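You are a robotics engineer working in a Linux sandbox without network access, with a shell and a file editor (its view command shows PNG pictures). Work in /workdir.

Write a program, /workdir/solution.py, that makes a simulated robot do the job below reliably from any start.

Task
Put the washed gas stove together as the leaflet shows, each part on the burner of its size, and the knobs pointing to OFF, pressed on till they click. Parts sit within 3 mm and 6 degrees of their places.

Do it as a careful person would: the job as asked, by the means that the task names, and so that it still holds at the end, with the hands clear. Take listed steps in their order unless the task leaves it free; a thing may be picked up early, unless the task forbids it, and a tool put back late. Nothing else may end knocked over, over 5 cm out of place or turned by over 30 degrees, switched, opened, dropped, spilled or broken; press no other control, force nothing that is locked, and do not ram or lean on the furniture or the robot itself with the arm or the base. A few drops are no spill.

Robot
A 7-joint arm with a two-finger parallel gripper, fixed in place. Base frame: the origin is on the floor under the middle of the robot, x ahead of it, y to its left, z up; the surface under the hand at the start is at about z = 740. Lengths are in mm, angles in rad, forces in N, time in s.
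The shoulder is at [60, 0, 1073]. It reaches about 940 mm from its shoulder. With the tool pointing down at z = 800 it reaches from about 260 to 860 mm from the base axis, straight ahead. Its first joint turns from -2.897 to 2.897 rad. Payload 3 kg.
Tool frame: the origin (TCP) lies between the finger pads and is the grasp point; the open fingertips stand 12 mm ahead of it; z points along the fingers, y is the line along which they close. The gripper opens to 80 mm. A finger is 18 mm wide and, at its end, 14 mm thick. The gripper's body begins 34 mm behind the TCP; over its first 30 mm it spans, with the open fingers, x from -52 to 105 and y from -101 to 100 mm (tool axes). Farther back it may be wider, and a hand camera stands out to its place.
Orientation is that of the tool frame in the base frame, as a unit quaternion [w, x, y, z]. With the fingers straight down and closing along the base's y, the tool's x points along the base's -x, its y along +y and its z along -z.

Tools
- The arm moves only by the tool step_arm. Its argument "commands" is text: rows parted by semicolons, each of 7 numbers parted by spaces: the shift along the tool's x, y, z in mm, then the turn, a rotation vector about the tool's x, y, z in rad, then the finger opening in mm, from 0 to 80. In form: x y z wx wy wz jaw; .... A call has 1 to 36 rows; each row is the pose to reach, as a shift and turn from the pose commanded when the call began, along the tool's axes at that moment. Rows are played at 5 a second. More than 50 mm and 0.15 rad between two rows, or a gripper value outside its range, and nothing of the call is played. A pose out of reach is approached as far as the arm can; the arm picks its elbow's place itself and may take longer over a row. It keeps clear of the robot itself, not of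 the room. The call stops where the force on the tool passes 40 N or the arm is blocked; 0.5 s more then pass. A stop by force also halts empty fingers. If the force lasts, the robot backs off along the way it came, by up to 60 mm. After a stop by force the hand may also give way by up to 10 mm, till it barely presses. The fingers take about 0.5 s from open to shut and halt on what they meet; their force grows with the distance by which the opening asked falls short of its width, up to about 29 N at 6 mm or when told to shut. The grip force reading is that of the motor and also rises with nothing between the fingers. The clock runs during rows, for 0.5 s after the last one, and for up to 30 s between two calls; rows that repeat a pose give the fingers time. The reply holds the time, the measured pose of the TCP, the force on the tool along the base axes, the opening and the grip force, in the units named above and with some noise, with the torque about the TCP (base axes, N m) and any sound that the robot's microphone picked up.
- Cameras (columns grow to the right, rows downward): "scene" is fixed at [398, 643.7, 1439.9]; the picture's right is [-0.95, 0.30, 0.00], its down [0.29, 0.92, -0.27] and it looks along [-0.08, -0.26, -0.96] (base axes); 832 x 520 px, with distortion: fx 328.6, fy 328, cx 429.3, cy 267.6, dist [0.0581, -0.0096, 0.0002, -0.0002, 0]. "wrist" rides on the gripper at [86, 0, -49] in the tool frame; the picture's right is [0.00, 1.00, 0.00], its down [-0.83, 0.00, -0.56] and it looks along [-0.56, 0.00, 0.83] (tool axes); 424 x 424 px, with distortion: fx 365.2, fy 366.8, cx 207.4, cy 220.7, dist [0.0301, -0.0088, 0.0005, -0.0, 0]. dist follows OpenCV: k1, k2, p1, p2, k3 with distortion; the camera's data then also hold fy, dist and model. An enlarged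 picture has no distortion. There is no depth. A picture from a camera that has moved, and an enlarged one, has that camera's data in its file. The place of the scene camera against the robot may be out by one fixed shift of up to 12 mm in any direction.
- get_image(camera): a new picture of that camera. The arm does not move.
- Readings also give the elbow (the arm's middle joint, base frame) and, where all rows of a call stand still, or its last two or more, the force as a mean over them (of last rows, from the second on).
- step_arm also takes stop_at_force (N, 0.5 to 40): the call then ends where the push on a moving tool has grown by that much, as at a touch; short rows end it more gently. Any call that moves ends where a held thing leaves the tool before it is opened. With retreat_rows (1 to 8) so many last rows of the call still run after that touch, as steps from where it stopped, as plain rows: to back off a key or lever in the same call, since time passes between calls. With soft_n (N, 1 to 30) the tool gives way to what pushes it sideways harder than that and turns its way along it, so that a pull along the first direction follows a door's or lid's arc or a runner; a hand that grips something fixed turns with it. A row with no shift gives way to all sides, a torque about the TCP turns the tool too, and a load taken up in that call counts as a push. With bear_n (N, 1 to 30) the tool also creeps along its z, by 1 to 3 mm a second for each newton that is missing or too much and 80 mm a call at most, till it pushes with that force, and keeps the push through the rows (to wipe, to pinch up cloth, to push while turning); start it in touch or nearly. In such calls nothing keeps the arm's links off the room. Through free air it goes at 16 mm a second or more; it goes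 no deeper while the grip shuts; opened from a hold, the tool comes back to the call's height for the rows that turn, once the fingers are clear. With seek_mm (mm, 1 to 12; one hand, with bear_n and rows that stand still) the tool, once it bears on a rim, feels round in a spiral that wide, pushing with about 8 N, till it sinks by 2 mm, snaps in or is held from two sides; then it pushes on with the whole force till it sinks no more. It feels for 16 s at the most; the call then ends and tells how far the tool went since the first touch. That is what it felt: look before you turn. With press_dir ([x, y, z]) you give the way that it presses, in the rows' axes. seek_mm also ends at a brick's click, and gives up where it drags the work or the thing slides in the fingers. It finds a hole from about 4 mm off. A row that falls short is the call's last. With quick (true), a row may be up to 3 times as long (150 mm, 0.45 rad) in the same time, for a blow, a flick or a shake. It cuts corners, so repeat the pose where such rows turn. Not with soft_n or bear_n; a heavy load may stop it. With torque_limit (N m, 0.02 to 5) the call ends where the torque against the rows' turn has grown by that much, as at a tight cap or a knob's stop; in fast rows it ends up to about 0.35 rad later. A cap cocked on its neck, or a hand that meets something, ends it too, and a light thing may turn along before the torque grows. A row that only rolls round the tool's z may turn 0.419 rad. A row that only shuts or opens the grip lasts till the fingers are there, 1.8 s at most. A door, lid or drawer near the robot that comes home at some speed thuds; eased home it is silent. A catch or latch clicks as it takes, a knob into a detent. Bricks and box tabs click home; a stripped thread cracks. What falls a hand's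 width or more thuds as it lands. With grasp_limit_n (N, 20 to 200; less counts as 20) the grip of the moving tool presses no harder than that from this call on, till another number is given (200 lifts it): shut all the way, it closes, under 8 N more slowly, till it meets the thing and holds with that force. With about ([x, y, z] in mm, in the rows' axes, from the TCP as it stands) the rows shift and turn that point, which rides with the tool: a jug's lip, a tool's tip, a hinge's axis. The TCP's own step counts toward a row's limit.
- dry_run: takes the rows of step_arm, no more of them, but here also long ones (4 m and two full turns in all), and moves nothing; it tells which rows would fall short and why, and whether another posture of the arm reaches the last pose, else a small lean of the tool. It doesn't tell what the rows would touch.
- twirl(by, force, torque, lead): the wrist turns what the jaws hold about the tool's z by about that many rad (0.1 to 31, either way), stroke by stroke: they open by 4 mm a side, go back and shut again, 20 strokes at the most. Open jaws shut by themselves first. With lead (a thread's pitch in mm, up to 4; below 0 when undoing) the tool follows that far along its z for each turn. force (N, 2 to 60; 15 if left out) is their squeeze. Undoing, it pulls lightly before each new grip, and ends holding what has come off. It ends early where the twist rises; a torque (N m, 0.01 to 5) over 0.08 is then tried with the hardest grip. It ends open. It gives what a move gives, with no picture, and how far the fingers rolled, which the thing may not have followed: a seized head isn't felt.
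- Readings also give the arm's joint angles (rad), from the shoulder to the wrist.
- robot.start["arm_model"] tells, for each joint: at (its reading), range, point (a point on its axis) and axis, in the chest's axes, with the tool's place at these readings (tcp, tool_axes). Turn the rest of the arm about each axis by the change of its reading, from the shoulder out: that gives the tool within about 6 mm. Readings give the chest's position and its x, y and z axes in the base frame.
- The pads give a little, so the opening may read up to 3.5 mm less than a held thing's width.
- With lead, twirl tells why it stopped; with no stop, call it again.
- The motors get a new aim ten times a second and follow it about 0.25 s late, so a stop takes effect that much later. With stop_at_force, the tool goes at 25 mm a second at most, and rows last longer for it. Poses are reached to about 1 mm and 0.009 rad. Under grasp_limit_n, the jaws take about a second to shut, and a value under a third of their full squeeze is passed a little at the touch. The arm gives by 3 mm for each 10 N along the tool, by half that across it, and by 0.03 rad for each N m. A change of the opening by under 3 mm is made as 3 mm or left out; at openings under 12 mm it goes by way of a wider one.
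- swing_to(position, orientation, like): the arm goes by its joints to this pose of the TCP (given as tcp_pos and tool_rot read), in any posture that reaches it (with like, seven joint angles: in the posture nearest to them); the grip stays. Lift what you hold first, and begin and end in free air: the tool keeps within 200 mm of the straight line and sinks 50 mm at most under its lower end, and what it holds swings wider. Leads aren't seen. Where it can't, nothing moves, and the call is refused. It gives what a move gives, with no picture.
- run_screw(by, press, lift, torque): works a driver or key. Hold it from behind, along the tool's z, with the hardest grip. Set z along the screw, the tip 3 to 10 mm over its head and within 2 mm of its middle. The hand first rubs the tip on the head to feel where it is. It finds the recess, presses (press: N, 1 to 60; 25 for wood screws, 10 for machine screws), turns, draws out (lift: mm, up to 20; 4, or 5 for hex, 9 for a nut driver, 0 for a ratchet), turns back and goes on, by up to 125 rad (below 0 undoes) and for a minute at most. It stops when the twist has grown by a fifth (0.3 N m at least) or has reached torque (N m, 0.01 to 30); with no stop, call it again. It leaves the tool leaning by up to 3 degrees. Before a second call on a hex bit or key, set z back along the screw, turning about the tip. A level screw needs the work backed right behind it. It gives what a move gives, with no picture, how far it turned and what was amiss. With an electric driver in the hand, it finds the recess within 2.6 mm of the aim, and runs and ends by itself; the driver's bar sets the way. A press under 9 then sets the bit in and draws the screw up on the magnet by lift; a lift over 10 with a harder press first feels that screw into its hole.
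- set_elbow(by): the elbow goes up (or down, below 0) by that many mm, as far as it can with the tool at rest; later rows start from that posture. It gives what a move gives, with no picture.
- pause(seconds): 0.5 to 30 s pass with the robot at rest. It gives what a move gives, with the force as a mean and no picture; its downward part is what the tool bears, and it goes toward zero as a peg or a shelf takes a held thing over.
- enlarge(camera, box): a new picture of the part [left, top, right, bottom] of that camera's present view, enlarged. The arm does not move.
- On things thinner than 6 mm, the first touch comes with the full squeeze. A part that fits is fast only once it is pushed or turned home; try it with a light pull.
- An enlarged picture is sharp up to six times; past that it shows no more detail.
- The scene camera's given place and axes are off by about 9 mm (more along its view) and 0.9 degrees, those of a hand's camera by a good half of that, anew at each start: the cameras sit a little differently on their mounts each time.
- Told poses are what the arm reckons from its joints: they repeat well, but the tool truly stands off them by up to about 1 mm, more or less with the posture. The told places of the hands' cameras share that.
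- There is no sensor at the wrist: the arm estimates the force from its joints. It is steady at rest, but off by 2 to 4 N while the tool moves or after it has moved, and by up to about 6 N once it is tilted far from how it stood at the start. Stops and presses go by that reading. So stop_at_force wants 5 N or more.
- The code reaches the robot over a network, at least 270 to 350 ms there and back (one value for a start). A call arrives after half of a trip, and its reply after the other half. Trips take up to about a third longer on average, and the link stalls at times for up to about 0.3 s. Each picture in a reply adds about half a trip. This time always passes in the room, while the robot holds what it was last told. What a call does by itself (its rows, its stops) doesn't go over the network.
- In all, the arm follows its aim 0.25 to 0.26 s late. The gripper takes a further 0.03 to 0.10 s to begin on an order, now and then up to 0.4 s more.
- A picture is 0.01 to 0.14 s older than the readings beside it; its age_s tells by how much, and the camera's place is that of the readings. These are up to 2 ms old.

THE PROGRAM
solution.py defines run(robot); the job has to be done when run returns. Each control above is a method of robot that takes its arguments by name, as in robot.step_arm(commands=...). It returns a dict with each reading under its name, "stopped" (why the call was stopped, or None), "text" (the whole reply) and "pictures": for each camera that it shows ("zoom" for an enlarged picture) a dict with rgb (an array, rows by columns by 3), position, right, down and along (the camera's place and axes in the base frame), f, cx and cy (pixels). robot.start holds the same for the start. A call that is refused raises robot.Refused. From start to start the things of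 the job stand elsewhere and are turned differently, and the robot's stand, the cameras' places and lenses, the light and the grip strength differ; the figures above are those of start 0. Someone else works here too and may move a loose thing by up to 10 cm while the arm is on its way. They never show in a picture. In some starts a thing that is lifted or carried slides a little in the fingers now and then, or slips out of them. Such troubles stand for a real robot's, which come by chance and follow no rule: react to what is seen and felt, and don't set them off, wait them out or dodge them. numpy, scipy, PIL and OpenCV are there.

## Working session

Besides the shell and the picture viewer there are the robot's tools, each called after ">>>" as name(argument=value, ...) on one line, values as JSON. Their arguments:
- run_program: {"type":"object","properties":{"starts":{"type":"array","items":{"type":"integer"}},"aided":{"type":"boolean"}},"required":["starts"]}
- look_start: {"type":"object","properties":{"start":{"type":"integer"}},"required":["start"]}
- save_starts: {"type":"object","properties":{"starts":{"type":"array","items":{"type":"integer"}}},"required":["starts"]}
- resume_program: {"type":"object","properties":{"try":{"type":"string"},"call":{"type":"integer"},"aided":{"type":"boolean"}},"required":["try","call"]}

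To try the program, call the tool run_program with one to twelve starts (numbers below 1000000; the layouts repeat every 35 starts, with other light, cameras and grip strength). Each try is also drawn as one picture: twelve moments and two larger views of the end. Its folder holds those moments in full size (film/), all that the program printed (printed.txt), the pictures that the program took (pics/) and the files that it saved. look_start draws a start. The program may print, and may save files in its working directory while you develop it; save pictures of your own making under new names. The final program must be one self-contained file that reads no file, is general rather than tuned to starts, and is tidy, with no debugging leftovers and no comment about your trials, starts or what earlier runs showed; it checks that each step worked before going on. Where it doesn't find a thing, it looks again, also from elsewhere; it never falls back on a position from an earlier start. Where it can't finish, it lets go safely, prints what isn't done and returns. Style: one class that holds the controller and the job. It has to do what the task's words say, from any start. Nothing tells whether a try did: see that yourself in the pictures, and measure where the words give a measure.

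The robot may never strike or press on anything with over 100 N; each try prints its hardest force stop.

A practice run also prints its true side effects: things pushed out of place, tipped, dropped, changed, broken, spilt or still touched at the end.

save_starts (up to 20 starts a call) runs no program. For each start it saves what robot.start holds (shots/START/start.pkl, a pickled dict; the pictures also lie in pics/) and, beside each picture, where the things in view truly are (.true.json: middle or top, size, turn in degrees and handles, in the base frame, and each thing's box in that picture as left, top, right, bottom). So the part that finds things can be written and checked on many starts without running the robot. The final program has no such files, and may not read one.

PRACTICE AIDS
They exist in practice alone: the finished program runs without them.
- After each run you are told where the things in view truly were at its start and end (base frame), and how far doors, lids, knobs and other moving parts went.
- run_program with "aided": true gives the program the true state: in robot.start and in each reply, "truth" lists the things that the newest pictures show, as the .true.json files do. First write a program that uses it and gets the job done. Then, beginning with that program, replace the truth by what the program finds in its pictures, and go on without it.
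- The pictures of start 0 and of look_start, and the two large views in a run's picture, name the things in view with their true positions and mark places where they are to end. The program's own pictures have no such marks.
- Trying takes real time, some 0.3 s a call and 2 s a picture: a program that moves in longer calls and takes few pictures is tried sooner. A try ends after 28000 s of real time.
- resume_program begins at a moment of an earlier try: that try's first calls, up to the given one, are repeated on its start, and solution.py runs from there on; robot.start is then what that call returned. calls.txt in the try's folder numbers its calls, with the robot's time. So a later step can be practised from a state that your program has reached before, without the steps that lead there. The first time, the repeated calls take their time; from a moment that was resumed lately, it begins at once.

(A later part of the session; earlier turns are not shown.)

>>> run_program(starts=[62,63,64,65,66,67,68,69,51,46], aided=true)

```text
start 62: the program ran to its end; ended at 889 s after 345 calls; force stops 0; side effects: none; picture: runs/022_start62/film.png
truly, at the start (base frame, mm): gas stove middle [488.0, 318.0, 782.0], turned -45.0 degrees; large drip dish middle [910.0, -19.0, 754.0], turned -45.0 degrees; large burner crown middle [293.0, 689.0, 758.0], turned -45.0 degrees; large burner cap middle [803.0, 46.0, 755.0], turned -45.0 degrees; pan support middle [49.0, 629.0, 775.0], turned -45.0 degrees; small drip dish middle [800.0, -129.0, 754.0], turned -45.0 degrees; small burner crown middle [78.0, 496.0, 758.0], turned -161.0 degrees; small burner cap middle [782.0, 170.0, 755.0], turned 35.0 degrees; pan support middle [226.0, 573.0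, 775.0], turned -30.0 degrees; medium drip dish middle [668.0, -62.0, 754.0], turned -45.0 degrees; medium burner crown middle [164.0, 454.0, 758.0], turned -45.0 degrees; medium burner cap middle [728.0, 106.0, 755.0], turned -45.0 degrees; pan support middle [170.0, 750.0, 775.0], turned -15.0 degrees; stove knob middle [350.0, 626.0, 761.0], turned -45.0 degrees; stove knob middle [907.0, 155.0, 761.0], turned 54.0 degrees; stove knob middle [880.0, 88.0, 761.0], turned -54.0 degrees
truly, at the end (base frame, mm): gas stove middle [488.0, 318.0, 782.0], turned -45.0 degrees; large drip dish middle [387.0, 456.0, 812.0], turned -175.0 degrees; large burner crown middle [386.0, 457.0, 826.0], turned -90.0 degrees; large burner cap middle [386.0, 457.0, 837.0], turned -75.0 degrees; pan support middle [506.0, 337.0, 833.0], turned -135.0 degrees; small drip dish middle [507.0, 337.0, 812.0], turned -6.0 degrees; small burner crown middle [507.0, 336.0, 826.0], turned 153.0 degrees; small burner cap middle [507.0, 336.0, 837.0], turned 35.0 degrees; pan support middle [627.0, 216.0, 833.0], turned -135.0 degrees; medium drip dish middle [628.0, 217.0, 812.0], turned -94.0 degrees; medium burner crown middle [627.0, 217.0, 826.0], turned -150.0 degrees; medium burner cap middle [627.0, 216.0, 837.0], turned -75.0 degrees; pan support middle [387.0, 457.0, 833.0], turned -45.0 degrees; stove knob middle [414.0, 245.0, 823.0], turned -45.0 degrees; stove knob middle [294.0, 365.0, 823.0], turned -45.0 degrees; stove knob middle [535.0, 124.0, 823.0], turned -45.0 degrees
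 The stove is put together. aside x3
calls 345 pics 113 sim 888.6 cpu 58

start 63: the program ran to its end; ended at 865 s after 324 calls; force stops 0; side effects: none; picture: runs/022_start63/film.png
truly, at the start (base frame, mm): gas stove middle [470.0, 80.0, 782.0], turned -90.0 degrees; large drip dish middle [545.0, -466.0, 754.0], turned -79.0 degrees; large burner crown middle [599.0, 477.0, 758.0], turned -91.0 degrees; large burner cap middle [502.0, -332.0, 755.0], turned -90.0 degrees; pan support middle [386.0, 611.0, 775.0], turned -91.0 degrees; small drip dish middle [376.0, -453.0, 754.0], turned -90.0 degrees; small burner crown middle [339.0, 492.0, 758.0], turned -91.0 degrees; small burner cap middle [572.0, -248.0, 755.0], turned -90.0 degrees; pan support middle [468.0, 444.0, 775.0], turned -76.0 degrees; medium drip dish middle [325.0, -282.0, 754.0], turned -94.0 degrees; medium burner crown middle [326.0, 403.0, 758.0], turned -123.0 degrees; medium burner cap middle [492.0, -237.0, 755.0], turned -90.0 degrees; pan support middle [556.0, 608.0, 775.0], turned -61.0 degrees; stove knob middle [591.0, 405.0, 761.0], turned -6.0 degrees; stove knob middle [661.0, -421.0, 761.0], turned -25.0 degrees; stove knob middle [642.0, -236.0, 761.0], turned 169.0 degrees
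truly, at the end (base frame, mm): gas stove middle [470.0, 80.0, 782.0], turned -90.0 degrees; large drip dish middle [497.0, 250.0, 812.0], turned 9.0 degrees; large burner crown middle [496.0, 250.0, 826.0], turned -91.0 degrees; large burner cap middle [497.0, 249.0, 837.0], turned 0.0 degrees; pan support middle [496.0, 80.0, 833.0], turned 0.0 degrees; small drip dish middle [497.0, 80.0, 812.0], turned 9.0 degrees; small burner crown middle [496.0, 81.0, 826.0], turned -121.0 degrees; small burner cap middle [496.0, 81.0, 837.0], turned -90.0 degrees; pan support middle [497.0, -90.0, 833.0], turned -90.0 degrees; medium drip dish middle [497.0, -90.0, 812.0], turned -129.0 degrees; medium burner crown middle [496.0, -90.0, 826.0], turned 132.0 degrees; medium burner cap middle [496.0, -91.0, 837.0], turned -90.0 degrees; pan support middle [496.0, 250.0, 833.0], turned 0.0 degrees; stove knob middle [366.0, 80.0, 823.0], turned -90.0 degrees; stove knob middle [366.0, -90.0, 823.0], turned -90.0 degrees; stove knob middle [366.0, 250.0, 823.0], turned -90.0 degrees
 The stove is put together. aside, FAIL knob x1
calls 324 pics 107 sim 864.8 cpu 64

start 64: the program ran to its end; ended at 902 s after 345 calls; force stops 0; side effects: none; picture: runs/022_start64/film.png
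truly, at the start (base frame, mm): gas stove middle [470.0, 80.0, 782.0], turned -90.0 degrees; large drip dish middle [530.0, -457.0, 754.0], turned -90.0 degrees; large burner crown middle [595.0, 480.0, 758.0], turned -90.0 degrees; large burner cap middle [500.0, -335.0, 755.0], turned -90.0 degrees; pan support middle [380.0, 610.0, 775.0], turned -90.0 degrees; small drip dish middle [375.0, -457.0, 754.0], turned -90.0 degrees; small burner crown middle [335.0, 490.0, 758.0], turned -90.0 degrees; small burner cap middle [570.0, -250.0, 755.0], turned -90.0 degrees; pan support middle [465.0, 445.0, 775.0], turned -75.0 degrees; medium drip dish middle [339.0, -258.0, 754.0], turned 2.0 degrees; medium burner crown middle [337.0, 405.0, 758.0], turned -90.0 degrees; medium burner cap middle [490.0, -240.0, 755.0], turned -90.0 degrees; pan support middle [550.0, 610.0, 775.0], turned -60.0 degrees; stove knob middle [590.0, 395.0, 761.0], turned -90.0 degrees; stove knob middle [644.0, -274.0, 761.0], turned 44.0 degrees; stove knob middle [666.0, -422.0, 761.0], turned 164.0 degrees
truly, at the end (base frame, mm): gas stove middle [470.0, 80.0, 782.0], turned -90.0 degrees; large drip dish middle [496.0, 250.0, 812.0], turned 63.0 degrees; large burner crown middle [496.0, 250.0, 826.0], turned -75.0 degrees; large burner cap middle [496.0, 250.0, 837.0], turned -180.0 degrees; pan support middle [496.0, 250.0, 833.0], turned 0.0 degrees; small drip dish middle [496.0, 80.0, 812.0], turned -75.0 degrees; small burner crown middle [496.0, 80.0, 826.0], turned -151.0 degrees; small burner cap middle [496.0, 80.0, 837.0], turned -90.0 degrees; pan support middle [496.0, -89.0, 833.0], turned -90.0 degrees; medium drip dish middle [497.0, -89.0, 812.0], turned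 -21.0 degrees; medium burner crown middle [496.0, -89.0, 826.0], turned 180.0 degrees; medium burner cap middle [496.0, -90.0, 837.0], turned -90.0 degrees; pan support middle [496.0, 80.0, 833.0], turned 0.0 degrees; stove knob middle [366.0, 250.0, 823.0], turned -90.0 degrees; stove knob middle [366.0, -90.0, 823.0], turned -90.0 degrees; stove knob middle [366.0, 80.0, 823.0], turned -90.0 degrees
 The stove is put together. moved small dish, FAIL small dish, aside x2
calls 345 pics 113 sim 901.9 cpu 67

start 65: the program ran to its end; ended at 864 s after 332 calls; force stops 0; side effects: none; picture: runs/022_start65/film.png
truly, at the start (base frame, mm): gas stove middle [417.0, 389.0, 782.0], turned -45.0 degrees; large drip dish middle [839.0, 52.0, 754.0], turned -45.0 degrees; large burner crown middle [223.0, 760.0, 758.0], turned -45.0 degrees; large burner cap middle [732.0, 117.0, 755.0], turned -45.0 degrees; pan support middle [-21.0, 700.0, 775.0], turned -45.0 degrees; small drip dish middle [730.0, -58.0, 754.0], turned -45.0 degrees; small burner crown middle [32.0, 583.0, 758.0], turned -45.0 degrees; small burner cap middle [712.0, 221.0, 755.0], turned 35.0 degrees; pan support middle [155.0, 643.0, 775.0], turned -30.0 degrees; medium drip dish middle [593.0, 55.0, 754.0], turned 168.0 degrees; medium burner crown middle [93.0, 525.0, 758.0], turned -45.0 degrees; medium burner cap middle [658.0, 177.0, 755.0], turned -45.0 degrees; pan support middle [99.0, 820.0, 775.0], turned -15.0 degrees; stove knob middle [286.0, 721.0, 761.0], turned 13.0 degrees; stove knob middle [852.0, 254.0, 758.0], turned 104.0 degrees; stove knob middle [782.0, 290.0, 761.0], turned 103.0 degrees
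truly, at the end (base frame, mm): gas stove middle [417.0, 389.0, 782.0], turned -45.0 degrees; large drip dish middle [315.0, 528.0, 812.0], turned 54.0 degrees; large burner crown middle [315.0, 528.0, 826.0], turned -165.0 degrees; large burner cap middle [315.0, 527.0, 837.0], turned -90.0 degrees; pan support middle [316.0, 527.0, 833.0], turned -135.0 degrees; small drip dish middle [435.0, 408.0, 812.0], turned -102.0 degrees; small burner crown middle [435.0, 407.0, 826.0], turned 15.0 degrees; small burner cap middle [436.0, 407.0, 837.0], turned -10.0 degrees; pan support middle [556.0, 287.0, 833.0], turned -135.0 degrees; medium drip dish middle [556.0, 289.0, 812.0], turned 174.0 degrees; medium burner crown middle [556.0, 288.0, 826.0], turned -150.0 degrees; medium burner cap middle [556.0, 288.0, 837.0], turned -90.0 degrees; pan support middle [435.0, 408.0, 833.0], turned 45.0 degrees; stove knob middle [344.0, 315.0, 823.0], turned -45.0 degrees; stove knob middle [223.0, 436.0, 823.0], turned -45.0 degrees; stove knob middle [464.0, 195.0, 823.0], turned -45.0 degrees
 The stove is put together. aside x1
calls 332 pics 107 sim 863.5 cpu 62

start 66: the program ran to its end; ended at 918 s after 357 calls; force stops 0; side effects: none; picture: runs/022_start66/film.png
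truly, at the start (base frame, mm): gas stove middle [520.0, 30.0, 782.0], turned -90.0 degrees; large drip dish middle [580.0, -507.0, 754.0], turned -90.0 degrees; large burner crown middle [645.0, 430.0, 758.0], turned -90.0 degrees; large burner cap middle [550.0, -385.0, 755.0], turned -90.0 degrees; pan support middle [430.0, 560.0, 775.0], turned -90.0 degrees; small drip dish middle [404.0, -509.0, 754.0], turned 0.0 degrees; small burner crown middle [376.0, 420.0, 758.0], turned -97.0 degrees; small burner cap middle [620.0, -300.0, 755.0], turned -90.0 degrees; pan support middle [515.0, 395.0, 775.0], turned -75.0 degrees; medium drip dish middle [420.0, -345.0, 754.0], turned -90.0 degrees; medium burner crown middle [387.0, 355.0, 758.0], turned -90.0 degrees; medium burner cap middle [540.0, -290.0, 755.0], turned -90.0 degrees; pan support middle [600.0, 560.0, 775.0], turned -60.0 degrees; stove knob middle [640.0, 345.0, 761.0], turned -90.0 degrees; stove knob middle [692.0, -413.0, 761.0], turned -177.0 degrees; stove knob middle [702.0, -478.0, 761.0], turned -138.0 degrees
truly, at the end (base frame, mm): gas stove middle [520.0, 30.0, 782.0], turned -90.0 degrees; large drip dish middle [547.0, 200.0, 812.0], turned -43.0 degrees; large burner crown middle [546.0, 199.0, 826.0], turned -45.0 degrees; large burner cap middle [547.0, 199.0, 837.0], turned -75.0 degrees; pan support middle [547.0, 200.0, 833.0], turned 0.0 degrees; small drip dish middle [547.0, 30.0, 812.0], turned 15.0 degrees; small burner crown middle [546.0, 30.0, 826.0], turned 174.0 degrees; small burner cap middle [547.0, 31.0, 837.0], turned -75.0 degrees; pan support middle [547.0, 31.0, 833.0], turned -90.0 degrees; medium drip dish middle [547.0, -140.0, 812.0], turned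 -42.0 degrees; medium burner crown middle [547.0, -140.0, 826.0], turned 174.0 degrees; medium burner cap middle [547.0, -140.0, 837.0], turned -85.0 degrees; pan support middle [546.0, -139.0, 833.0], turned 90.0 degrees; stove knob middle [416.0, 30.0, 823.0], turned -90.0 degrees; stove knob middle [416.0, -140.0, 823.0], turned -90.0 degrees; stove knob middle [416.0, 200.0, 823.0], turned -89.0 degrees
 The stove is put together. moved large dish, FAIL large dish, lookfor medium cap, FAIL medium cap, lookfor pan support, FAIL pan support, aside x1
calls 357 pics 118 sim 918.3 cpu 68

start 67: the program ran to its end; ended at 896 s after 340 calls; force stops 0; side effects: none; picture: runs/022_start67/film.png
truly, at the start (base frame, mm): gas stove middle [417.0, 389.0, 782.0], turned -45.0 degrees; large drip dish middle [839.0, 52.0, 754.0], turned -45.0 degrees; large burner crown middle [223.0, 760.0, 758.0], turned -45.0 degrees; large burner cap middle [732.0, 117.0, 755.0], turned -45.0 degrees; pan support middle [-21.0, 700.0, 775.0], turned -45.0 degrees; small drip dish middle [730.0, -58.0, 754.0], turned -45.0 degrees; small burner crown middle [32.0, 583.0, 758.0], turned -45.0 degrees; small burner cap middle [733.0, 217.0, 755.0], turned -138.0 degrees; pan support middle [156.0, 643.0, 775.0], turned -30.0 degrees; medium drip dish middle [595.0, 59.0, 754.0], turned -60.0 degrees; medium burner crown middle [82.0, 505.0, 758.0], turned -122.0 degrees; medium burner cap middle [658.0, 177.0, 755.0], turned -45.0 degrees; pan support middle [99.0, 820.0, 775.0], turned -15.0 degrees; stove knob middle [279.0, 697.0, 761.0], turned -45.0 degrees; stove knob middle [901.0, 170.0, 761.0], turned 59.0 degrees; stove knob middle [802.0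, 253.0, 761.0], turned -112.0 degrees
truly, at the end (base frame, mm): gas stove middle [417.0, 389.0, 782.0], turned -45.0 degrees; large drip dish middle [315.0, 527.0, 812.0], turned 81.0 degrees; large burner crown middle [314.0, 528.0, 826.0], turned -75.0 degrees; large burner cap middle [314.0, 527.0, 837.0], turned -46.0 degrees; pan support middle [436.0, 408.0, 833.0], turned -135.0 degrees; small drip dish middle [436.0, 408.0, 812.0], turned -173.0 degrees; small burner crown middle [436.0, 407.0, 826.0], turned -90.0 degrees; small burner cap middle [436.0, 408.0, 837.0], turned -168.0 degrees; pan support middle [556.0, 287.0, 833.0], turned -135.0 degrees; medium drip dish middle [556.0, 288.0, 812.0], turned -81.0 degrees; medium burner crown middle [556.0, 287.0, 826.0], turned -122.0 degrees; medium burner cap middle [556.0, 287.0, 837.0], turned -89.0 degrees; pan support middle [316.0, 527.0, 833.0], turned 45.0 degrees; stove knob middle [464.0, 195.0, 823.0], turned -45.0 degrees; stove knob middle [223.0, 436.0, 823.0], turned -45.0 degrees; stove knob middle [344.0, 315.0, 823.0], turned -45.0 degrees
 The stove is put together. lookfor small dish, aside x2
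calls 340 pics 113 sim 895.7 cpu 65

start 68: the program ran to its end; ended at 940 s after 360 calls; force stops 0; side effects: none; picture: runs/022_start68/film.png
truly, at the start (base frame, mm): gas stove middle [488.0, 248.0, 782.0], turned -45.0 degrees; large drip dish middle [910.0, -90.0, 754.0], turned -45.0 degrees; large burner crown middle [293.0, 619.0, 758.0], turned -45.0 degrees; large burner cap middle [803.0, -25.0, 755.0], turned -45.0 degrees; pan support middle [49.0, 559.0, 775.0], turned -45.0 degrees; small drip dish middle [790.0, -199.0, 754.0], turned -46.0 degrees; small burner crown middle [123.0, 423.0, 758.0], turned -58.0 degrees; small burner cap middle [792.0, 85.0, 755.0], turned -45.0 degrees; pan support middle [226.0, 502.0, 775.0], turned -30.0 degrees; medium drip dish middle [682.0, -88.0, 754.0], turned -45.0 degrees; medium burner crown middle [161.0, 358.0, 758.0], turned 33.0 degrees; medium burner cap middle [726.0, 49.0, 755.0], turned -56.0 degrees; pan support middle [170.0, 679.0, 775.0], turned -15.0 degrees; stove knob middle [357.0, 571.0, 761.0], turned 175.0 degrees; stove knob middle [818.0, 188.0, 759.0], turned -57.0 degrees; stove knob middle [901.0, 130.0, 759.0], turned -117.0 degrees
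truly, at the end (base frame, mm): gas stove middle [488.0, 248.0, 782.0], turned -45.0 degrees; large drip dish middle [386.0, 385.0, 812.0], turned -159.0 degrees; large burner crown middle [385.0, 386.0, 826.0], turned -75.0 degrees; large burner cap middle [386.0, 385.0, 837.0], turned 15.0 degrees; pan support middle [505.0, 267.0, 833.0], turned -135.0 degrees; small drip dish middle [506.0, 266.0, 812.0], turned 66.0 degrees; small burner crown middle [506.0, 266.0, 826.0], turned -133.0 degrees; small burner cap middle [506.0, 267.0, 837.0], turned -90.0 degrees; pan support middle [627.0, 146.0, 833.0], turned -135.0 degrees; medium drip dish middle [627.0, 146.0, 812.0], turned -72.0 degrees; medium burner crown middle [627.0, 146.0, 826.0], turned -26.0 degrees; medium burner cap middle [627.0, 146.0, 837.0], turned -100.0 degrees; pan support middle [386.0, 386.0, 833.0], turned 46.0 degrees; stove knob middle [414.0, 174.0, 823.0], turned -44.0 degrees; stove knob middle [294.0, 294.0, 823.0], turned -45.0 degrees; stove knob middle [535.0, 54.0, 823.0], turned -45.0 degrees
 The stove is put together. moved medium dish, FAIL medium dish, lookfor medium dish, aside x3
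calls 360 pics 119 sim 940.1 cpu 64

start 69: the program ran to its end; ended at 850 s after 327 calls; force stops 1, the hardest at 40 N; side effects: none; picture: runs/022_start69/film.png
truly, at the start (base frame, mm): gas stove middle [427.0, 392.0, 782.0], turned -45.0 degrees; large drip dish middle [839.0, 52.0, 754.0], turned -45.0 degrees; large burner crown middle [223.0, 760.0, 758.0], turned -45.0 degrees; large burner cap middle [732.0, 117.0, 755.0], turned -45.0 degrees; pan support middle [-21.0, 700.0, 775.0], turned -45.0 degrees; small drip dish middle [730.0, -58.0, 754.0], turned -45.0 degrees; small burner crown middle [32.0, 583.0, 758.0], turned -45.0 degrees; small burner cap middle [703.0, 229.0, 755.0], turned 125.0 degrees; pan support middle [156.0, 643.0, 775.0], turned -30.0 degrees; medium drip dish middle [597.0, 71.0, 754.0], turned -140.0 degrees; medium burner crown middle [76.0, 504.0, 758.0], turned -113.0 degrees; medium burner cap middle [658.0, 177.0, 755.0], turned -45.0 degrees; pan support middle [99.0, 820.0, 775.0], turned -15.0 degrees; stove knob middle [279.0, 697.0, 761.0], turned -45.0 degrees; stove knob middle [793.0, 262.0, 761.0], turned 105.0 degrees; stove knob middle [833.0, 215.0, 761.0], turned -39.0 degrees
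truly, at the end (base frame, mm): gas stove middle [427.0, 392.0, 782.0], turned -45.0 degrees; large drip dish middle [327.0, 532.0, 812.0], turned -115.0 degrees; large burner crown middle [327.0, 532.0, 826.0], turned -106.0 degrees; large burner cap middle [327.0, 532.0, 837.0], turned -91.0 degrees; pan support middle [446.0, 411.0, 833.0], turned -135.0 degrees; small drip dish middle [446.0, 411.0, 812.0], turned 9.0 degrees; small burner crown middle [445.0, 410.0, 826.0], turned -106.0 degrees; small burner cap middle [445.0, 411.0, 837.0], turned 80.0 degrees; pan support middle [565.0, 289.0, 833.0], turned -135.0 degrees; medium drip dish middle [565.0, 290.0, 812.0], turned -150.0 degrees; medium burner crown middle [565.0, 290.0, 826.0], turned -128.0 degrees; medium burner cap middle [566.0, 290.0, 837.0], turned -76.0 degrees; pan support middle [326.0, 532.0, 833.0], turned 45.0 degrees; stove knob middle [472.0, 198.0, 823.0], turned -45.0 degrees; stove knob middle [353.0, 319.0, 823.0], turned -45.0 degrees; stove knob middle [234.0, 440.0, 823.0], turned -46.0 degrees
 The stove is put together. aside x1
calls 327 pics 107 sim 849.4 cpu 60

start 51: the program ran to its end; ended at 843 s after 320 calls; force stops 0; side effects: none; picture: runs/022_start51/film.png
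truly, at the start (base frame, mm): gas stove middle [453.0, 283.0, 782.0], turned -45.0 degrees; large drip dish middle [875.0, -54.0, 754.0], turned -45.0 degrees; large burner crown middle [258.0, 654.0, 758.0], turned -45.0 degrees; large burner cap middle [767.0, 11.0, 755.0], turned -45.0 degrees; pan support middle [14.0, 594.0, 775.0], turned -45.0 degrees; small drip dish middle [765.0, -164.0, 754.0], turned -45.0 degrees; small burner crown middle [67.0, 477.0, 758.0], turned -45.0 degrees; small burner cap middle [757.0, 120.0, 755.0], turned -45.0 degrees; pan support middle [191.0, 537.0, 775.0], turned -30.0 degrees; medium drip dish middle [623.0, -86.0, 754.0], turned 140.0 degrees; medium burner crown middle [105.0, 391.0, 758.0], turned 15.0 degrees; medium burner cap middle [682.0, 58.0, 755.0], turned 46.0 degrees; pan support middle [134.0, 714.0, 775.0], turned -15.0 degrees; stove knob middle [352.0, 607.0, 761.0], turned 166.0 degrees; stove knob middle [824.0, 161.0, 761.0], turned 57.0 degrees; stove knob middle [817.0, 74.0, 761.0], turned -60.0 degrees
truly, at the end (base frame, mm): gas stove middle [453.0, 283.0, 782.0], turned -45.0 degrees; large drip dish middle [350.0, 422.0, 812.0], turned -159.0 degrees; large burner crown middle [351.0, 421.0, 826.0], turned -91.0 degrees; large burner cap middle [350.0, 421.0, 837.0], turned 15.0 degrees; pan support middle [471.0, 301.0, 833.0], turned -135.0 degrees; small drip dish middle [471.0, 301.0, 812.0], turned -180.0 degrees; small burner crown middle [472.0, 301.0, 826.0], turned -128.0 degrees; small burner cap middle [472.0, 301.0, 837.0], turned -45.0 degrees; pan support middle [591.0, 181.0, 833.0], turned -136.0 degrees; medium drip dish middle [591.0, 179.0, 812.0], turned 131.0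 degrees; medium burner crown middle [591.0, 180.0, 826.0], turned -92.0 degrees; medium burner cap middle [591.0, 180.0, 837.0], turned 16.0 degrees; pan support middle [352.0, 421.0, 833.0], turned 45.0 degrees; stove knob middle [379.0, 209.0, 823.0], turned -45.0 degrees; stove knob middle [499.0, 89.0, 823.0], turned -45.0 degrees; stove knob middle [259.0, 330.0, 823.0], turned -45.0 degrees
 The stove is put together. lookfor pan support, FAIL pan support x1
calls 320 pics 106 sim 842.5 cpu 58

start 46: the program ran to its end; ended at 991 s after 373 calls; force stops 0; side effects: none; picture: runs/022_start46/film.png
truly, at the start (base frame, mm): gas stove middle [417.0, 318.0, 782.0], turned -45.0 degrees; large drip dish middle [864.0, 2.0, 754.0], turned -31.0 degrees; large burner crown middle [223.0, 689.0, 758.0], turned -45.0 degrees; large burner cap middle [732.0, 46.0, 755.0], turned -45.0 degrees; pan support middle [-21.0, 629.0, 775.0], turned -45.0 degrees; small drip dish middle [692.0, -142.0, 754.0], turned 140.0 degrees; small burner crown middle [32.0, 513.0, 758.0], turned -45.0 degrees; small burner cap middle [721.0, 156.0, 755.0], turned -45.0 degrees; pan support middle [155.0, 573.0, 775.0], turned -30.0 degrees; medium drip dish middle [612.0, -18.0, 754.0], turned -45.0 degrees; medium burner crown middle [93.0, 454.0, 758.0], turned -45.0 degrees; medium burner cap middle [658.0, 106.0, 755.0], turned -45.0 degrees; pan support middle [99.0, 750.0, 775.0], turned -15.0 degrees; stove knob middle [289.0, 639.0, 761.0], turned 177.0 degrees; stove knob middle [904.0, 126.0, 759.0], turned 120.0 degrees; stove knob middle [839.0, 191.0, 759.0], turned -20.0 degrees
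truly, at the end (base frame, mm): gas stove middle [417.0, 318.0, 782.0], turned -45.0 degrees; large drip dish middle [315.0, 457.0, 812.0], turned -159.0 degrees; large burner crown middle [316.0, 456.0, 826.0], turned -90.0 degrees; large burner cap middle [315.0, 456.0, 837.0], turned 15.0 degrees; pan support middle [315.0, 457.0, 833.0], turned -135.0 degrees; small drip dish middle [436.0, 337.0, 812.0], turned -105.0 degrees; small burner crown middle [435.0, 337.0, 826.0], turned -135.0 degrees; small burner cap middle [436.0, 337.0, 837.0], turned -89.0 degrees; pan support middle [436.0, 337.0, 833.0], turned -45.0 degrees; medium drip dish middle [556.0, 216.0, 812.0], turned 3.0 degrees; medium burner crown middle [556.0, 216.0, 826.0], turned -120.0 degrees; medium burner cap middle [557.0, 216.0, 837.0], turned -90.0 degrees; pan support middle [556.0, 217.0, 833.0], turned -45.0 degrees; stove knob middle [344.0, 245.0, 823.0], turned -45.0 degrees; stove knob middle [464.0, 125.0, 823.0], turned -45.0 degrees; stove knob middle [223.0, 365.0, 823.0], turned -45.0 degrees
 The stove is put together. not seated small cap, FAIL small cap, aside x2, FAIL knob x1
calls 373 pics 123 sim 990.4 cpu 72
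```

```bash
cd /workdir && ls && cat build.sh && ./build.sh final tmp/final.py && wc -l tmp/final.py && sed -n 1,330p tmp/final.py
```

```text
build.sh
pics
runs
shots
solution.py
src
src_bak_c3
start0
tmp
#!/bin/bash
# build.sh [debug|final] [out]
cd /workdir; out=${2:-solution.py}
files="src/head.py src/c_motion.py src/c_stove.py src/c_shapes.py"
[ -f src/c_find.py ] && files="$files src/c_find.py"
if [ -f src/c_job.py ]; then files="$files src/c_job.py"; else files="$files src/c_tmp.py"; fi
[ "$1" = final ] || files="$files src/debug.py"
cat $files > $out
1287 tmp/final.py
"""Puts the washed gas stove together: dishes, crowns, caps, pan supports, then the knobs.

Everything is found with the wrist camera, which is first calibrated on the red flame marks of
the stove. Parts are located by fitting their shapes to the edges in the pictures: where they
lie, in the fingers, and once more on their seats. Grips and paths are checked against a height
map of the surroundings and against the reach of the arm.

Poses are 4 x 4 matrices in the base frame, lengths in mm. The stove's frame has its origin on
the top plate under the middle burner, x to the right and y to the back. A part's frame has its
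origin under the middle of the part and z up; a knob points along its y.
"""
from contextlib import suppress
from itertools import cycle, product
from types import SimpleNamespace

import cv2
import numpy as np
from scipy.ndimage import maximum_filter
from scipy.optimize import least_squares
from scipy.spatial.transform import Rotation

COUNTER_Z = 740.0
STOVE_HEIGHT = 66.0
BOARD_HEIGHT = 8.0
BURNERS = {"large": -170.0, "small": 0.0, "medium": 170.0}
SOCKET_RADIUS = {"large": 28.0, "small": 18.0, "medium": 23.0}
STEM_Y = -130.0
FLAME_MARKS = np.array([[x + dx, y, 0.5] for x in BURNERS.values()
                        for dx, y in ((-29.5, -131.0), (-21.0, -155.8))])
SHOULDER = np.array([60.0, 0.0, 1073.0])
DOWN = np.diag([-1.0, 1.0, -1.0, 1.0])
MAP_CORNER, MAP_CELL, MAP_SIZE = np.array([-500.0, -1100.0]), 2.0, (1150, 900)
# Room kept round things, how far under the top of the boards the fingertips may go, and the cost of it.
MARGINS = ((15, 0, 0.0), (10, 0, 0.6), (6, 0, 2.0), (4, 2, 5.0), (2, BOARD_HEIGHT, 12.0))
OUTLINE, CREASE, GROOVE, PAINT = 1, 2, 3, 4
KINDS = ("drip dish", "burner crown", "burner cap", "pan support", "knob")
SIZED = KINDS[:3]
MIDDLE = dict(zip(KINDS, (6.0, 13.0, 9.0, 10.0, 13.0)))
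SEAT_LEVEL = dict(zip(KINDS, (0.0, 10.0, 24.0, 0.0, 3.0)))
ENGAGEMENT = dict(zip(KINDS, (18.0, 8.0, 6.0, 12.0, 12.0)))
GOOD_FIT = 0.6
STAND_OFF = 70.0
MOST_TWIST = 0.6
DEG = np.pi / 180


def shift(x=0.0, y=0.0, z=0.0):
    pose = np.eye(4)
    pose[:3, 3] = x, y, z
    return pose


def turn(x=0.0, y=0.0, z=0.0):
    pose = np.eye(4)
    pose[:3, :3] = cv2.Rodrigues(np.array([x, y, z], float))[0]
    return pose


def nudge(change):
    return shift(*change[:3]) @ turn(*change[3:6])


def difference(start, end):
    """The shift and rotation vector that lead from one pose to the other, in the first's axes."""
    step = np.linalg.inv(start) @ end
    return np.r_[step[:3, 3], Rotation.from_matrix(step[:3, :3]).as_rotvec()]


def apply(pose, points):
    return np.asarray(points, float) @ pose[:3, :3].T + pose[:3, 3]


def unit(vectors):
    return vectors / (np.linalg.norm(vectors, axis=-1, keepdims=True) + 1e-12)


def wrap(angle):
    return (angle + np.pi) % (2 * np.pi) - np.pi


def block(xs, ys, zs):
    return np.array(list(product(xs, ys, zs)), float)


def circle(radius, z, angles):
    return np.c_[radius * np.cos(angles), radius * np.sin(angles), np.full(len(angles), z)]


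class Unfinished(Exception):
    """A step of the job could not be done."""


class StoveAssembler:
    """Holds the controller and the job."""

    def __init__(self, robot):
        self.robot = robot
        self.note(robot.start)
        self.aim = self.tool.copy()
        self.jaw = float(np.clip(self.width, 0, 80))
        self.mount = np.linalg.inv(self.tool) @ self.told_camera(robot.start["pictures"]["wrist"])
        self.camera_error = np.zeros(6)
        self.last_view = None
        self.stove = None
        self.leaflet = None
        self.leaflet_half_width = 270
        self.parts = [SimpleNamespace(kind=kind, size=size if kind in SIZED else None, pose=None, burner=None,
                                      in_hand=None, failures=0, tried=[]) for kind in KINDS for size in BURNERS]
        self.held = None
        self.hold = None
        self.vacated = []
        self.shapes = {}
        self.hand_clouds = {}

    # ------------------------------------------------------------------ moving

    def note(self, reply):
        w, x, y, z = reply["tool_rot"]
        self.tool = shift(*reply["tcp_pos"])
        self.tool[:3, :3] = Rotation.from_quat([x, y, z, w]).as_matrix()
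        self.width = reply["width"]
        self.reply = reply

    def play(self, poses, pressing=False, **options):
        """Moves through the poses, one to a row; tells whether the last one was reached."""
        for first in range(0, len(poses), 36):
            rows = poses[first:first + 36]
            commands = "; ".join(" ".join(f"{v:.4f}" for v in (*difference(self.aim, pose), self.jaw))
                                 for pose in rows)
            self.note(self.robot.step_arm(commands=commands, **options))
            if self.reply["stopped"] or "out of reach" in self.reply["text"]:
                self.aim = self.tool.copy()
                return False
            # The robot keeps its own commanded pose; this copy is drawn gently to the readings.
            far = np.linalg.norm(rows[-1][:3, 3] - self.aim[:3, 3]) > 100
            gain = 0.0 if pressing else 0.6 if far else 0.2
            self.aim = rows[-1] @ nudge(gain * difference(rows[-1], self.tool))
        return True

    @staticmethod
    def heading(pose):
        """Splits a tool pose into the yaw that the last joint can take and the remaining lean."""
        azimuth = np.arctan2(pose[1, 3], pose[0, 3] - SHOULDER[0])
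        yaw = np.arctan2(-pose[1, 0] - pose[0, 1], pose[1, 1] - pose[0, 0])
        yaw = azimuth + 0.78 + wrap(yaw - azimuth - 0.78)
        return yaw, difference(turn(z=yaw) @ DOWN, pose)[3:]

    def line(self, start, end, step=30.0, eased=True, swing=0.11):
        """Poses along a straight line, at most a step apart, that keeps away from the shoulder."""
        (yaw0, lean0), (yaw1, lean1) = self.heading(start), self.heading(end)
        track = np.linspace(start[:3, 3], end[:3, 3], 41)
        away = track[:, :2] - SHOULDER[:2]
        radii = np.linalg.norm(away, axis=1, keepdims=True)
        track[:, :2] += unit(away) * np.maximum(0.0, min(380.0, *radii[[0, -1], 0]) - radii)
        lengths = np.r_[0, np.cumsum(np.linalg.norm(np.diff(track, axis=0), axis=1) + 1e-9)]
        span = max(lengths[-1] / step, (abs(yaw1 - yaw0) + np.linalg.norm(lean1 - lean0)) / swing)
        speeds = np.ones(int(span) + (3 if eased else 1))
        if eased:
            speeds[[0, 1, -2, -1]] = 0.3, 0.7, 0.7, 0.3
        return [shift(*(np.interp(s * lengths[-1], lengths, axis) for axis in track.T))
                @ turn(z=(1 - s) * yaw0 + s * yaw1) @ DOWN @ turn(*((1 - s) * lean0 + s * lean1))
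                for s in np.cumsum(speeds) / speeds.sum()]

    def glide(self, goal, step=30.0, **options):
        return self.play(self.line(self.aim, goal, step, step > 5) + [goal], **options)

    def route(self, start, goal, cloud, ground):
        """Up, across and down, no higher than the hand and its load need to clear everything.
        Where the direct way strains the arm, the hand stands upright on the way."""
        middle = self.line(start, goal, np.inf, swing=np.inf)[1]
        upright = shift(*middle[:3, 3]) @ turn(z=self.heading(middle)[0]) @ DOWN
        routes = []
        for stops in ([start, goal], [start, upright, goal]):
            level = -np.inf
            for pose in [start] + [p for a, b in zip(stops, stops[1:]) for p in self.line(a, b, 15.0)]:
                points = apply(pose, cloud)
                level = max(level, pose[2, 3] + np.max(self.height_at(ground, points) - points[:, 2]) + 14)
            corners = [start, *(shift(z=max(0.0, level - pose[2, 3])) @ pose for pose in stops), goal]
            poses = [pose for a, b in zip(corners, corners[1:]) if np.abs(a - b).max() > 1e-3
                     for pose in self.line(a, b, 28.0 if self.held else 42.0)] + [goal]
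            routes.append((np.isinf(self.strain(np.array(poses))).sum(), poses))
            if not routes[-1][0]:
                break
        return min(routes, key=lambda route: route[0])[1]

    def untwist(self, cloud, ground):
        """Takes out the twist that the upper arm gathers on long ways, before that runs the first
        joint to its end."""
        if abs(self.reply["joint angles"][2]) > MOST_TWIST:
            self.note(self.robot.set_elbow(by=150))
        if abs(self.reply["joint angles"][2]) > MOST_TWIST:
            points = apply(self.aim, cloud) + circle(25, 0, np.arange(6) * np.pi / 3)[:, None]
            rise = max(0.0, np.max(self.height_at(ground, points) - points[..., 2]) + 60)
            if rise == 0 or self.glide(shift(z=rise) @ self.aim):
                _, lift, twist, elbow, _, bend, roll = self.reply["joint angles"]
                x, y, _ = self.tool[:3, 3] - 207 * self.tool[:3, 2] - SHOULDER
                posture = [float(np.arctan2(y, x)), float(lift * np.cos(twist)), 0.0, elbow, 0.0, bend, roll]
                with suppress(self.robot.Refused):
                    self.note(self.robot.swing_to(position=self.reply["tcp_pos"], orientation=self.reply["tool_rot"],
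                                                  like=posture))
                    self.aim = self.tool.copy()

    def travel(self, goal):
        """Goes to a pose over everything in the way; tells whether it got there with its load."""
        cloud = np.vstack(self.hand_cloud(max(self.width, self.jaw)))
        if self.held:
            cloud = np.vstack([cloud, apply(self.held.in_hand, self.shape(self.held).corners)])
        ground = self.height_maps(self.held)[0]
        for _ in range(3):
            self.untwist(cloud, ground)
            self.play(self.route(self.aim, goal, cloud, ground))
            if self.reply["stopped"]:
                return False
            if self.reply["elbow"][2] < SHOULDER[2] + 20:
                self.note(self.robot.set_elbow(by=150))
            if np.all(np.abs(difference(self.tool, goal)) < np.repeat([3, 0.04], 3)):
                return True
        return False

    def grip(self, opening, rows):
        self.jaw = float(opening)
        self.play([self.aim] * rows, pressing=True)

    # ------------------------------------------------------------------ reach and clearance

    @staticmethod
    def strain(poses):
        """How near each tool pose takes the arm to its limits; infinite beyond them."""
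        along, facing = poses[:, :3, 2], -poses[:, :3, 0]
        flange = poses[:, :3, 3] - 207 * along - SHOULDER
        forearm = unit(flange * [1, 1, 0]) - [0, 0, 0.5]
        for _ in range(4):
            offset = unit(forearm - along * np.sum(forearm * along, 1, keepdims=True))
            wrist = flange - 88 * offset
            span = np.linalg.norm(wrist, axis=1)
            slope = (np.arcsin(wrist[:, 2] / span) - 0.2116
                     - np.arccos(np.clip((span ** 2 + 47624) / (785.6 * span), -1, 1)))[:, None]
            outward = unit(wrist * [1, 1, 0])
            forearm = outward * np.cos(slope) + [0, 0, 1] * np.sin(slope)
        under = outward * np.sin(slope) - [0, 0, 1] * np.cos(slope)
        twist = np.arctan2(np.abs(np.sum(np.cross(forearm, under) * along, 1)), np.sum(under * along, 1))
        bend = np.arccos(np.clip(np.sum(forearm * along, 1), -1, 1))
        roll = np.arctan2(np.sum(np.cross(offset, facing) * along, 1), np.sum(offset * facing, 1))
        slack = np.array([(709 - span) / 25, (span - 213) / 30, (bend - 0.22) / 0.3, (2.7 - bend) / 0.4,
                          (1.3 - twist) / 0.6, (2.72 - np.abs(wrap(roll + 0.785))) / 0.4,
                          (1085 - poses[:, 2, 3]) / 5])
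        return np.where(slack.min(0) < 0, np.inf, 3 * np.sum(np.clip(1 - slack, 0, 1) ** 2, 0))

    @staticmethod
    def finger_blocks(opening):
        half = opening / 2
        return [np.vstack([block((-10, 10), (side * half, side * (half + thick)), [z])
                           for z, thick in ((12, 14), (-34, 26))]) for side in (-1, 1)]

    def hand_cloud(self, opening):
        """Points on the fingers, and on the rest of the hand, in the tool's frame."""
        def skin(corners, spacing):
            edges = corners[[1, 2, 4]] - corners[0]
            counts = np.ceil(np.linalg.norm(edges, axis=1) / spacing).astype(int) + 1
            grid = block(*(np.linspace(0, 1, n) for n in counts[::-1]))
            grid = grid[((grid == 0) | (grid == 1)).any(1)]
            weights = np.prod(np.where(block(*[(0, 1)] * 3)[None], grid[:, None], 1 - grid[:, None]), 2)
            return weights @ corners

        opening = round(opening)
        if opening not in self.hand_clouds:
            body = [skin(block(*box), spacing) for *box, spacing in (
                ((-20, 20), (-102, 102), (-34, -55), 7), ((-28, 28), (-102, 102), (-55, -105), 12),
                ((-53, -20), (-18, 18), (-48, -88), 8), ((74, 106), (-18, 18), (-43, -85), 8),
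                ((20, 76), (-16, 16), (-62, -100), 10))]
            body += [circle(radius, z, np.arange(0, 360, 15) * DEG)
                     for radius, z in ((50, -110), (60, -140), (65, -180), (80, -220), (90, -270))]
            self.hand_clouds[opening] = (np.vstack([skin(c, 5) for c in self.finger_blocks(opening)]),
                                         np.vstack(body))
        return self.hand_clouds[opening]

    def fixtures(self):
        """Convex blocks for the stove, the leaflet and the fitted back of the counter."""
        if self.stove is None:
            return [block((-500, 1300), (-1100, 1200), [COUNTER_Z + 160])]
        blocks = [block((-262, 262), (-172, 102), [0]), block((195, 215), (100, 122), [-25]),
                  block((-900, 900), (480, 900), [500]), block((470, 900), (275, 480), [220])]
        for size, x in BURNERS.items():
            blocks += [circle(radius, z, np.arange(0, 360, 20) * DEG) + [x, y, 0]
                       for radius, y, z in ((SOCKET_RADIUS[size], 0, 18), (3, STEM_Y, 15))]
        sides = -self.leaflet_half_width, self.leaflet_half_width
        return ([apply(self.stove, corners) for corners in blocks]
                + [apply(self.leaflet, block(sides, (y, 240), [min(2.1 * (y + 6), 280)])) for y in range(0, 138, 6)])

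    def height_maps(self, without=None):
        """The top of everything but one part, widened by each of the margins."""
        blocks = self.fixtures() + [apply(part.pose, piece) for part in self.parts
                                    if part is not without and part.pose is not None
                                    for piece in self.shape(part).pieces]
        heights = np.zeros(MAP_SIZE, np.float32)
        for corners in sorted(blocks, key=lambda corners: corners[:, 2].max()):
            self.fill(heights, (corners[:, :2] - MAP_CORNER) / MAP_CELL, corners[:, 2].max())
        discs = (cv2.getStructuringElement(cv2.MORPH_ELLIPSE, (2 * int(margin / MAP_CELL) + 1,) * 2)
                 for margin, _, _ in MARGINS)
        return [cv2.max(cv2.dilate(heights, disc), float(self.board_level() - depth))
                for disc, (_, depth, _) in zip(discs, MARGINS)]

    def board_level(self):
        return BOARD_HEIGHT + (COUNTER_Z if self.stove is None else self.stove[2, 3] - STOVE_HEIGHT)

    @staticmethod
    def fill(canvas, corners, value):
        hull = cv2.convexHull(np.rint(np.clip(corners, -4000, 4000) * 16).astype(np.int32))
        cv2.fillConvexPoly(canvas, hull, float(value), shift=4)

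    @staticmethod
    def height_at(heights, points):
        cell = np.rint((points[..., :2] - MAP_CORNER) / MAP_CELL).astype(int)
        return heights[cell[..., 1].clip(0, MAP_SIZE[0] - 1), cell[..., 0].clip(0, MAP_SIZE[1] - 1)]

    def crowding(self, pose, opening, maps):
        """How near the hand comes to other things on its way down to a pose."""
        fingers, body = (apply(pose, points) for points in self.hand_cloud(opening))
        for heights, (margin, _, cost) in zip(maps, MARGINS):
            under_body = np.maximum(self.height_at(heights, body), self.board_level())
            if (np.all(fingers[:, 2] > self.height_at(heights, fingers) - 0.3)
                    and np.all(body[:, 2] > under_body + 1.5 + 0.6 * margin)):
                return cost
        return np.inf

    def cheapest(self, poses, costs, opening, maps):
        """Of tool poses with their own costs, the best one that is in reach and clear of things."""
        costs = np.asarray(costs) + self.strain(np.array(poses))
        best, lowest = None, np.inf
        for i in np.argsort(costs):
```

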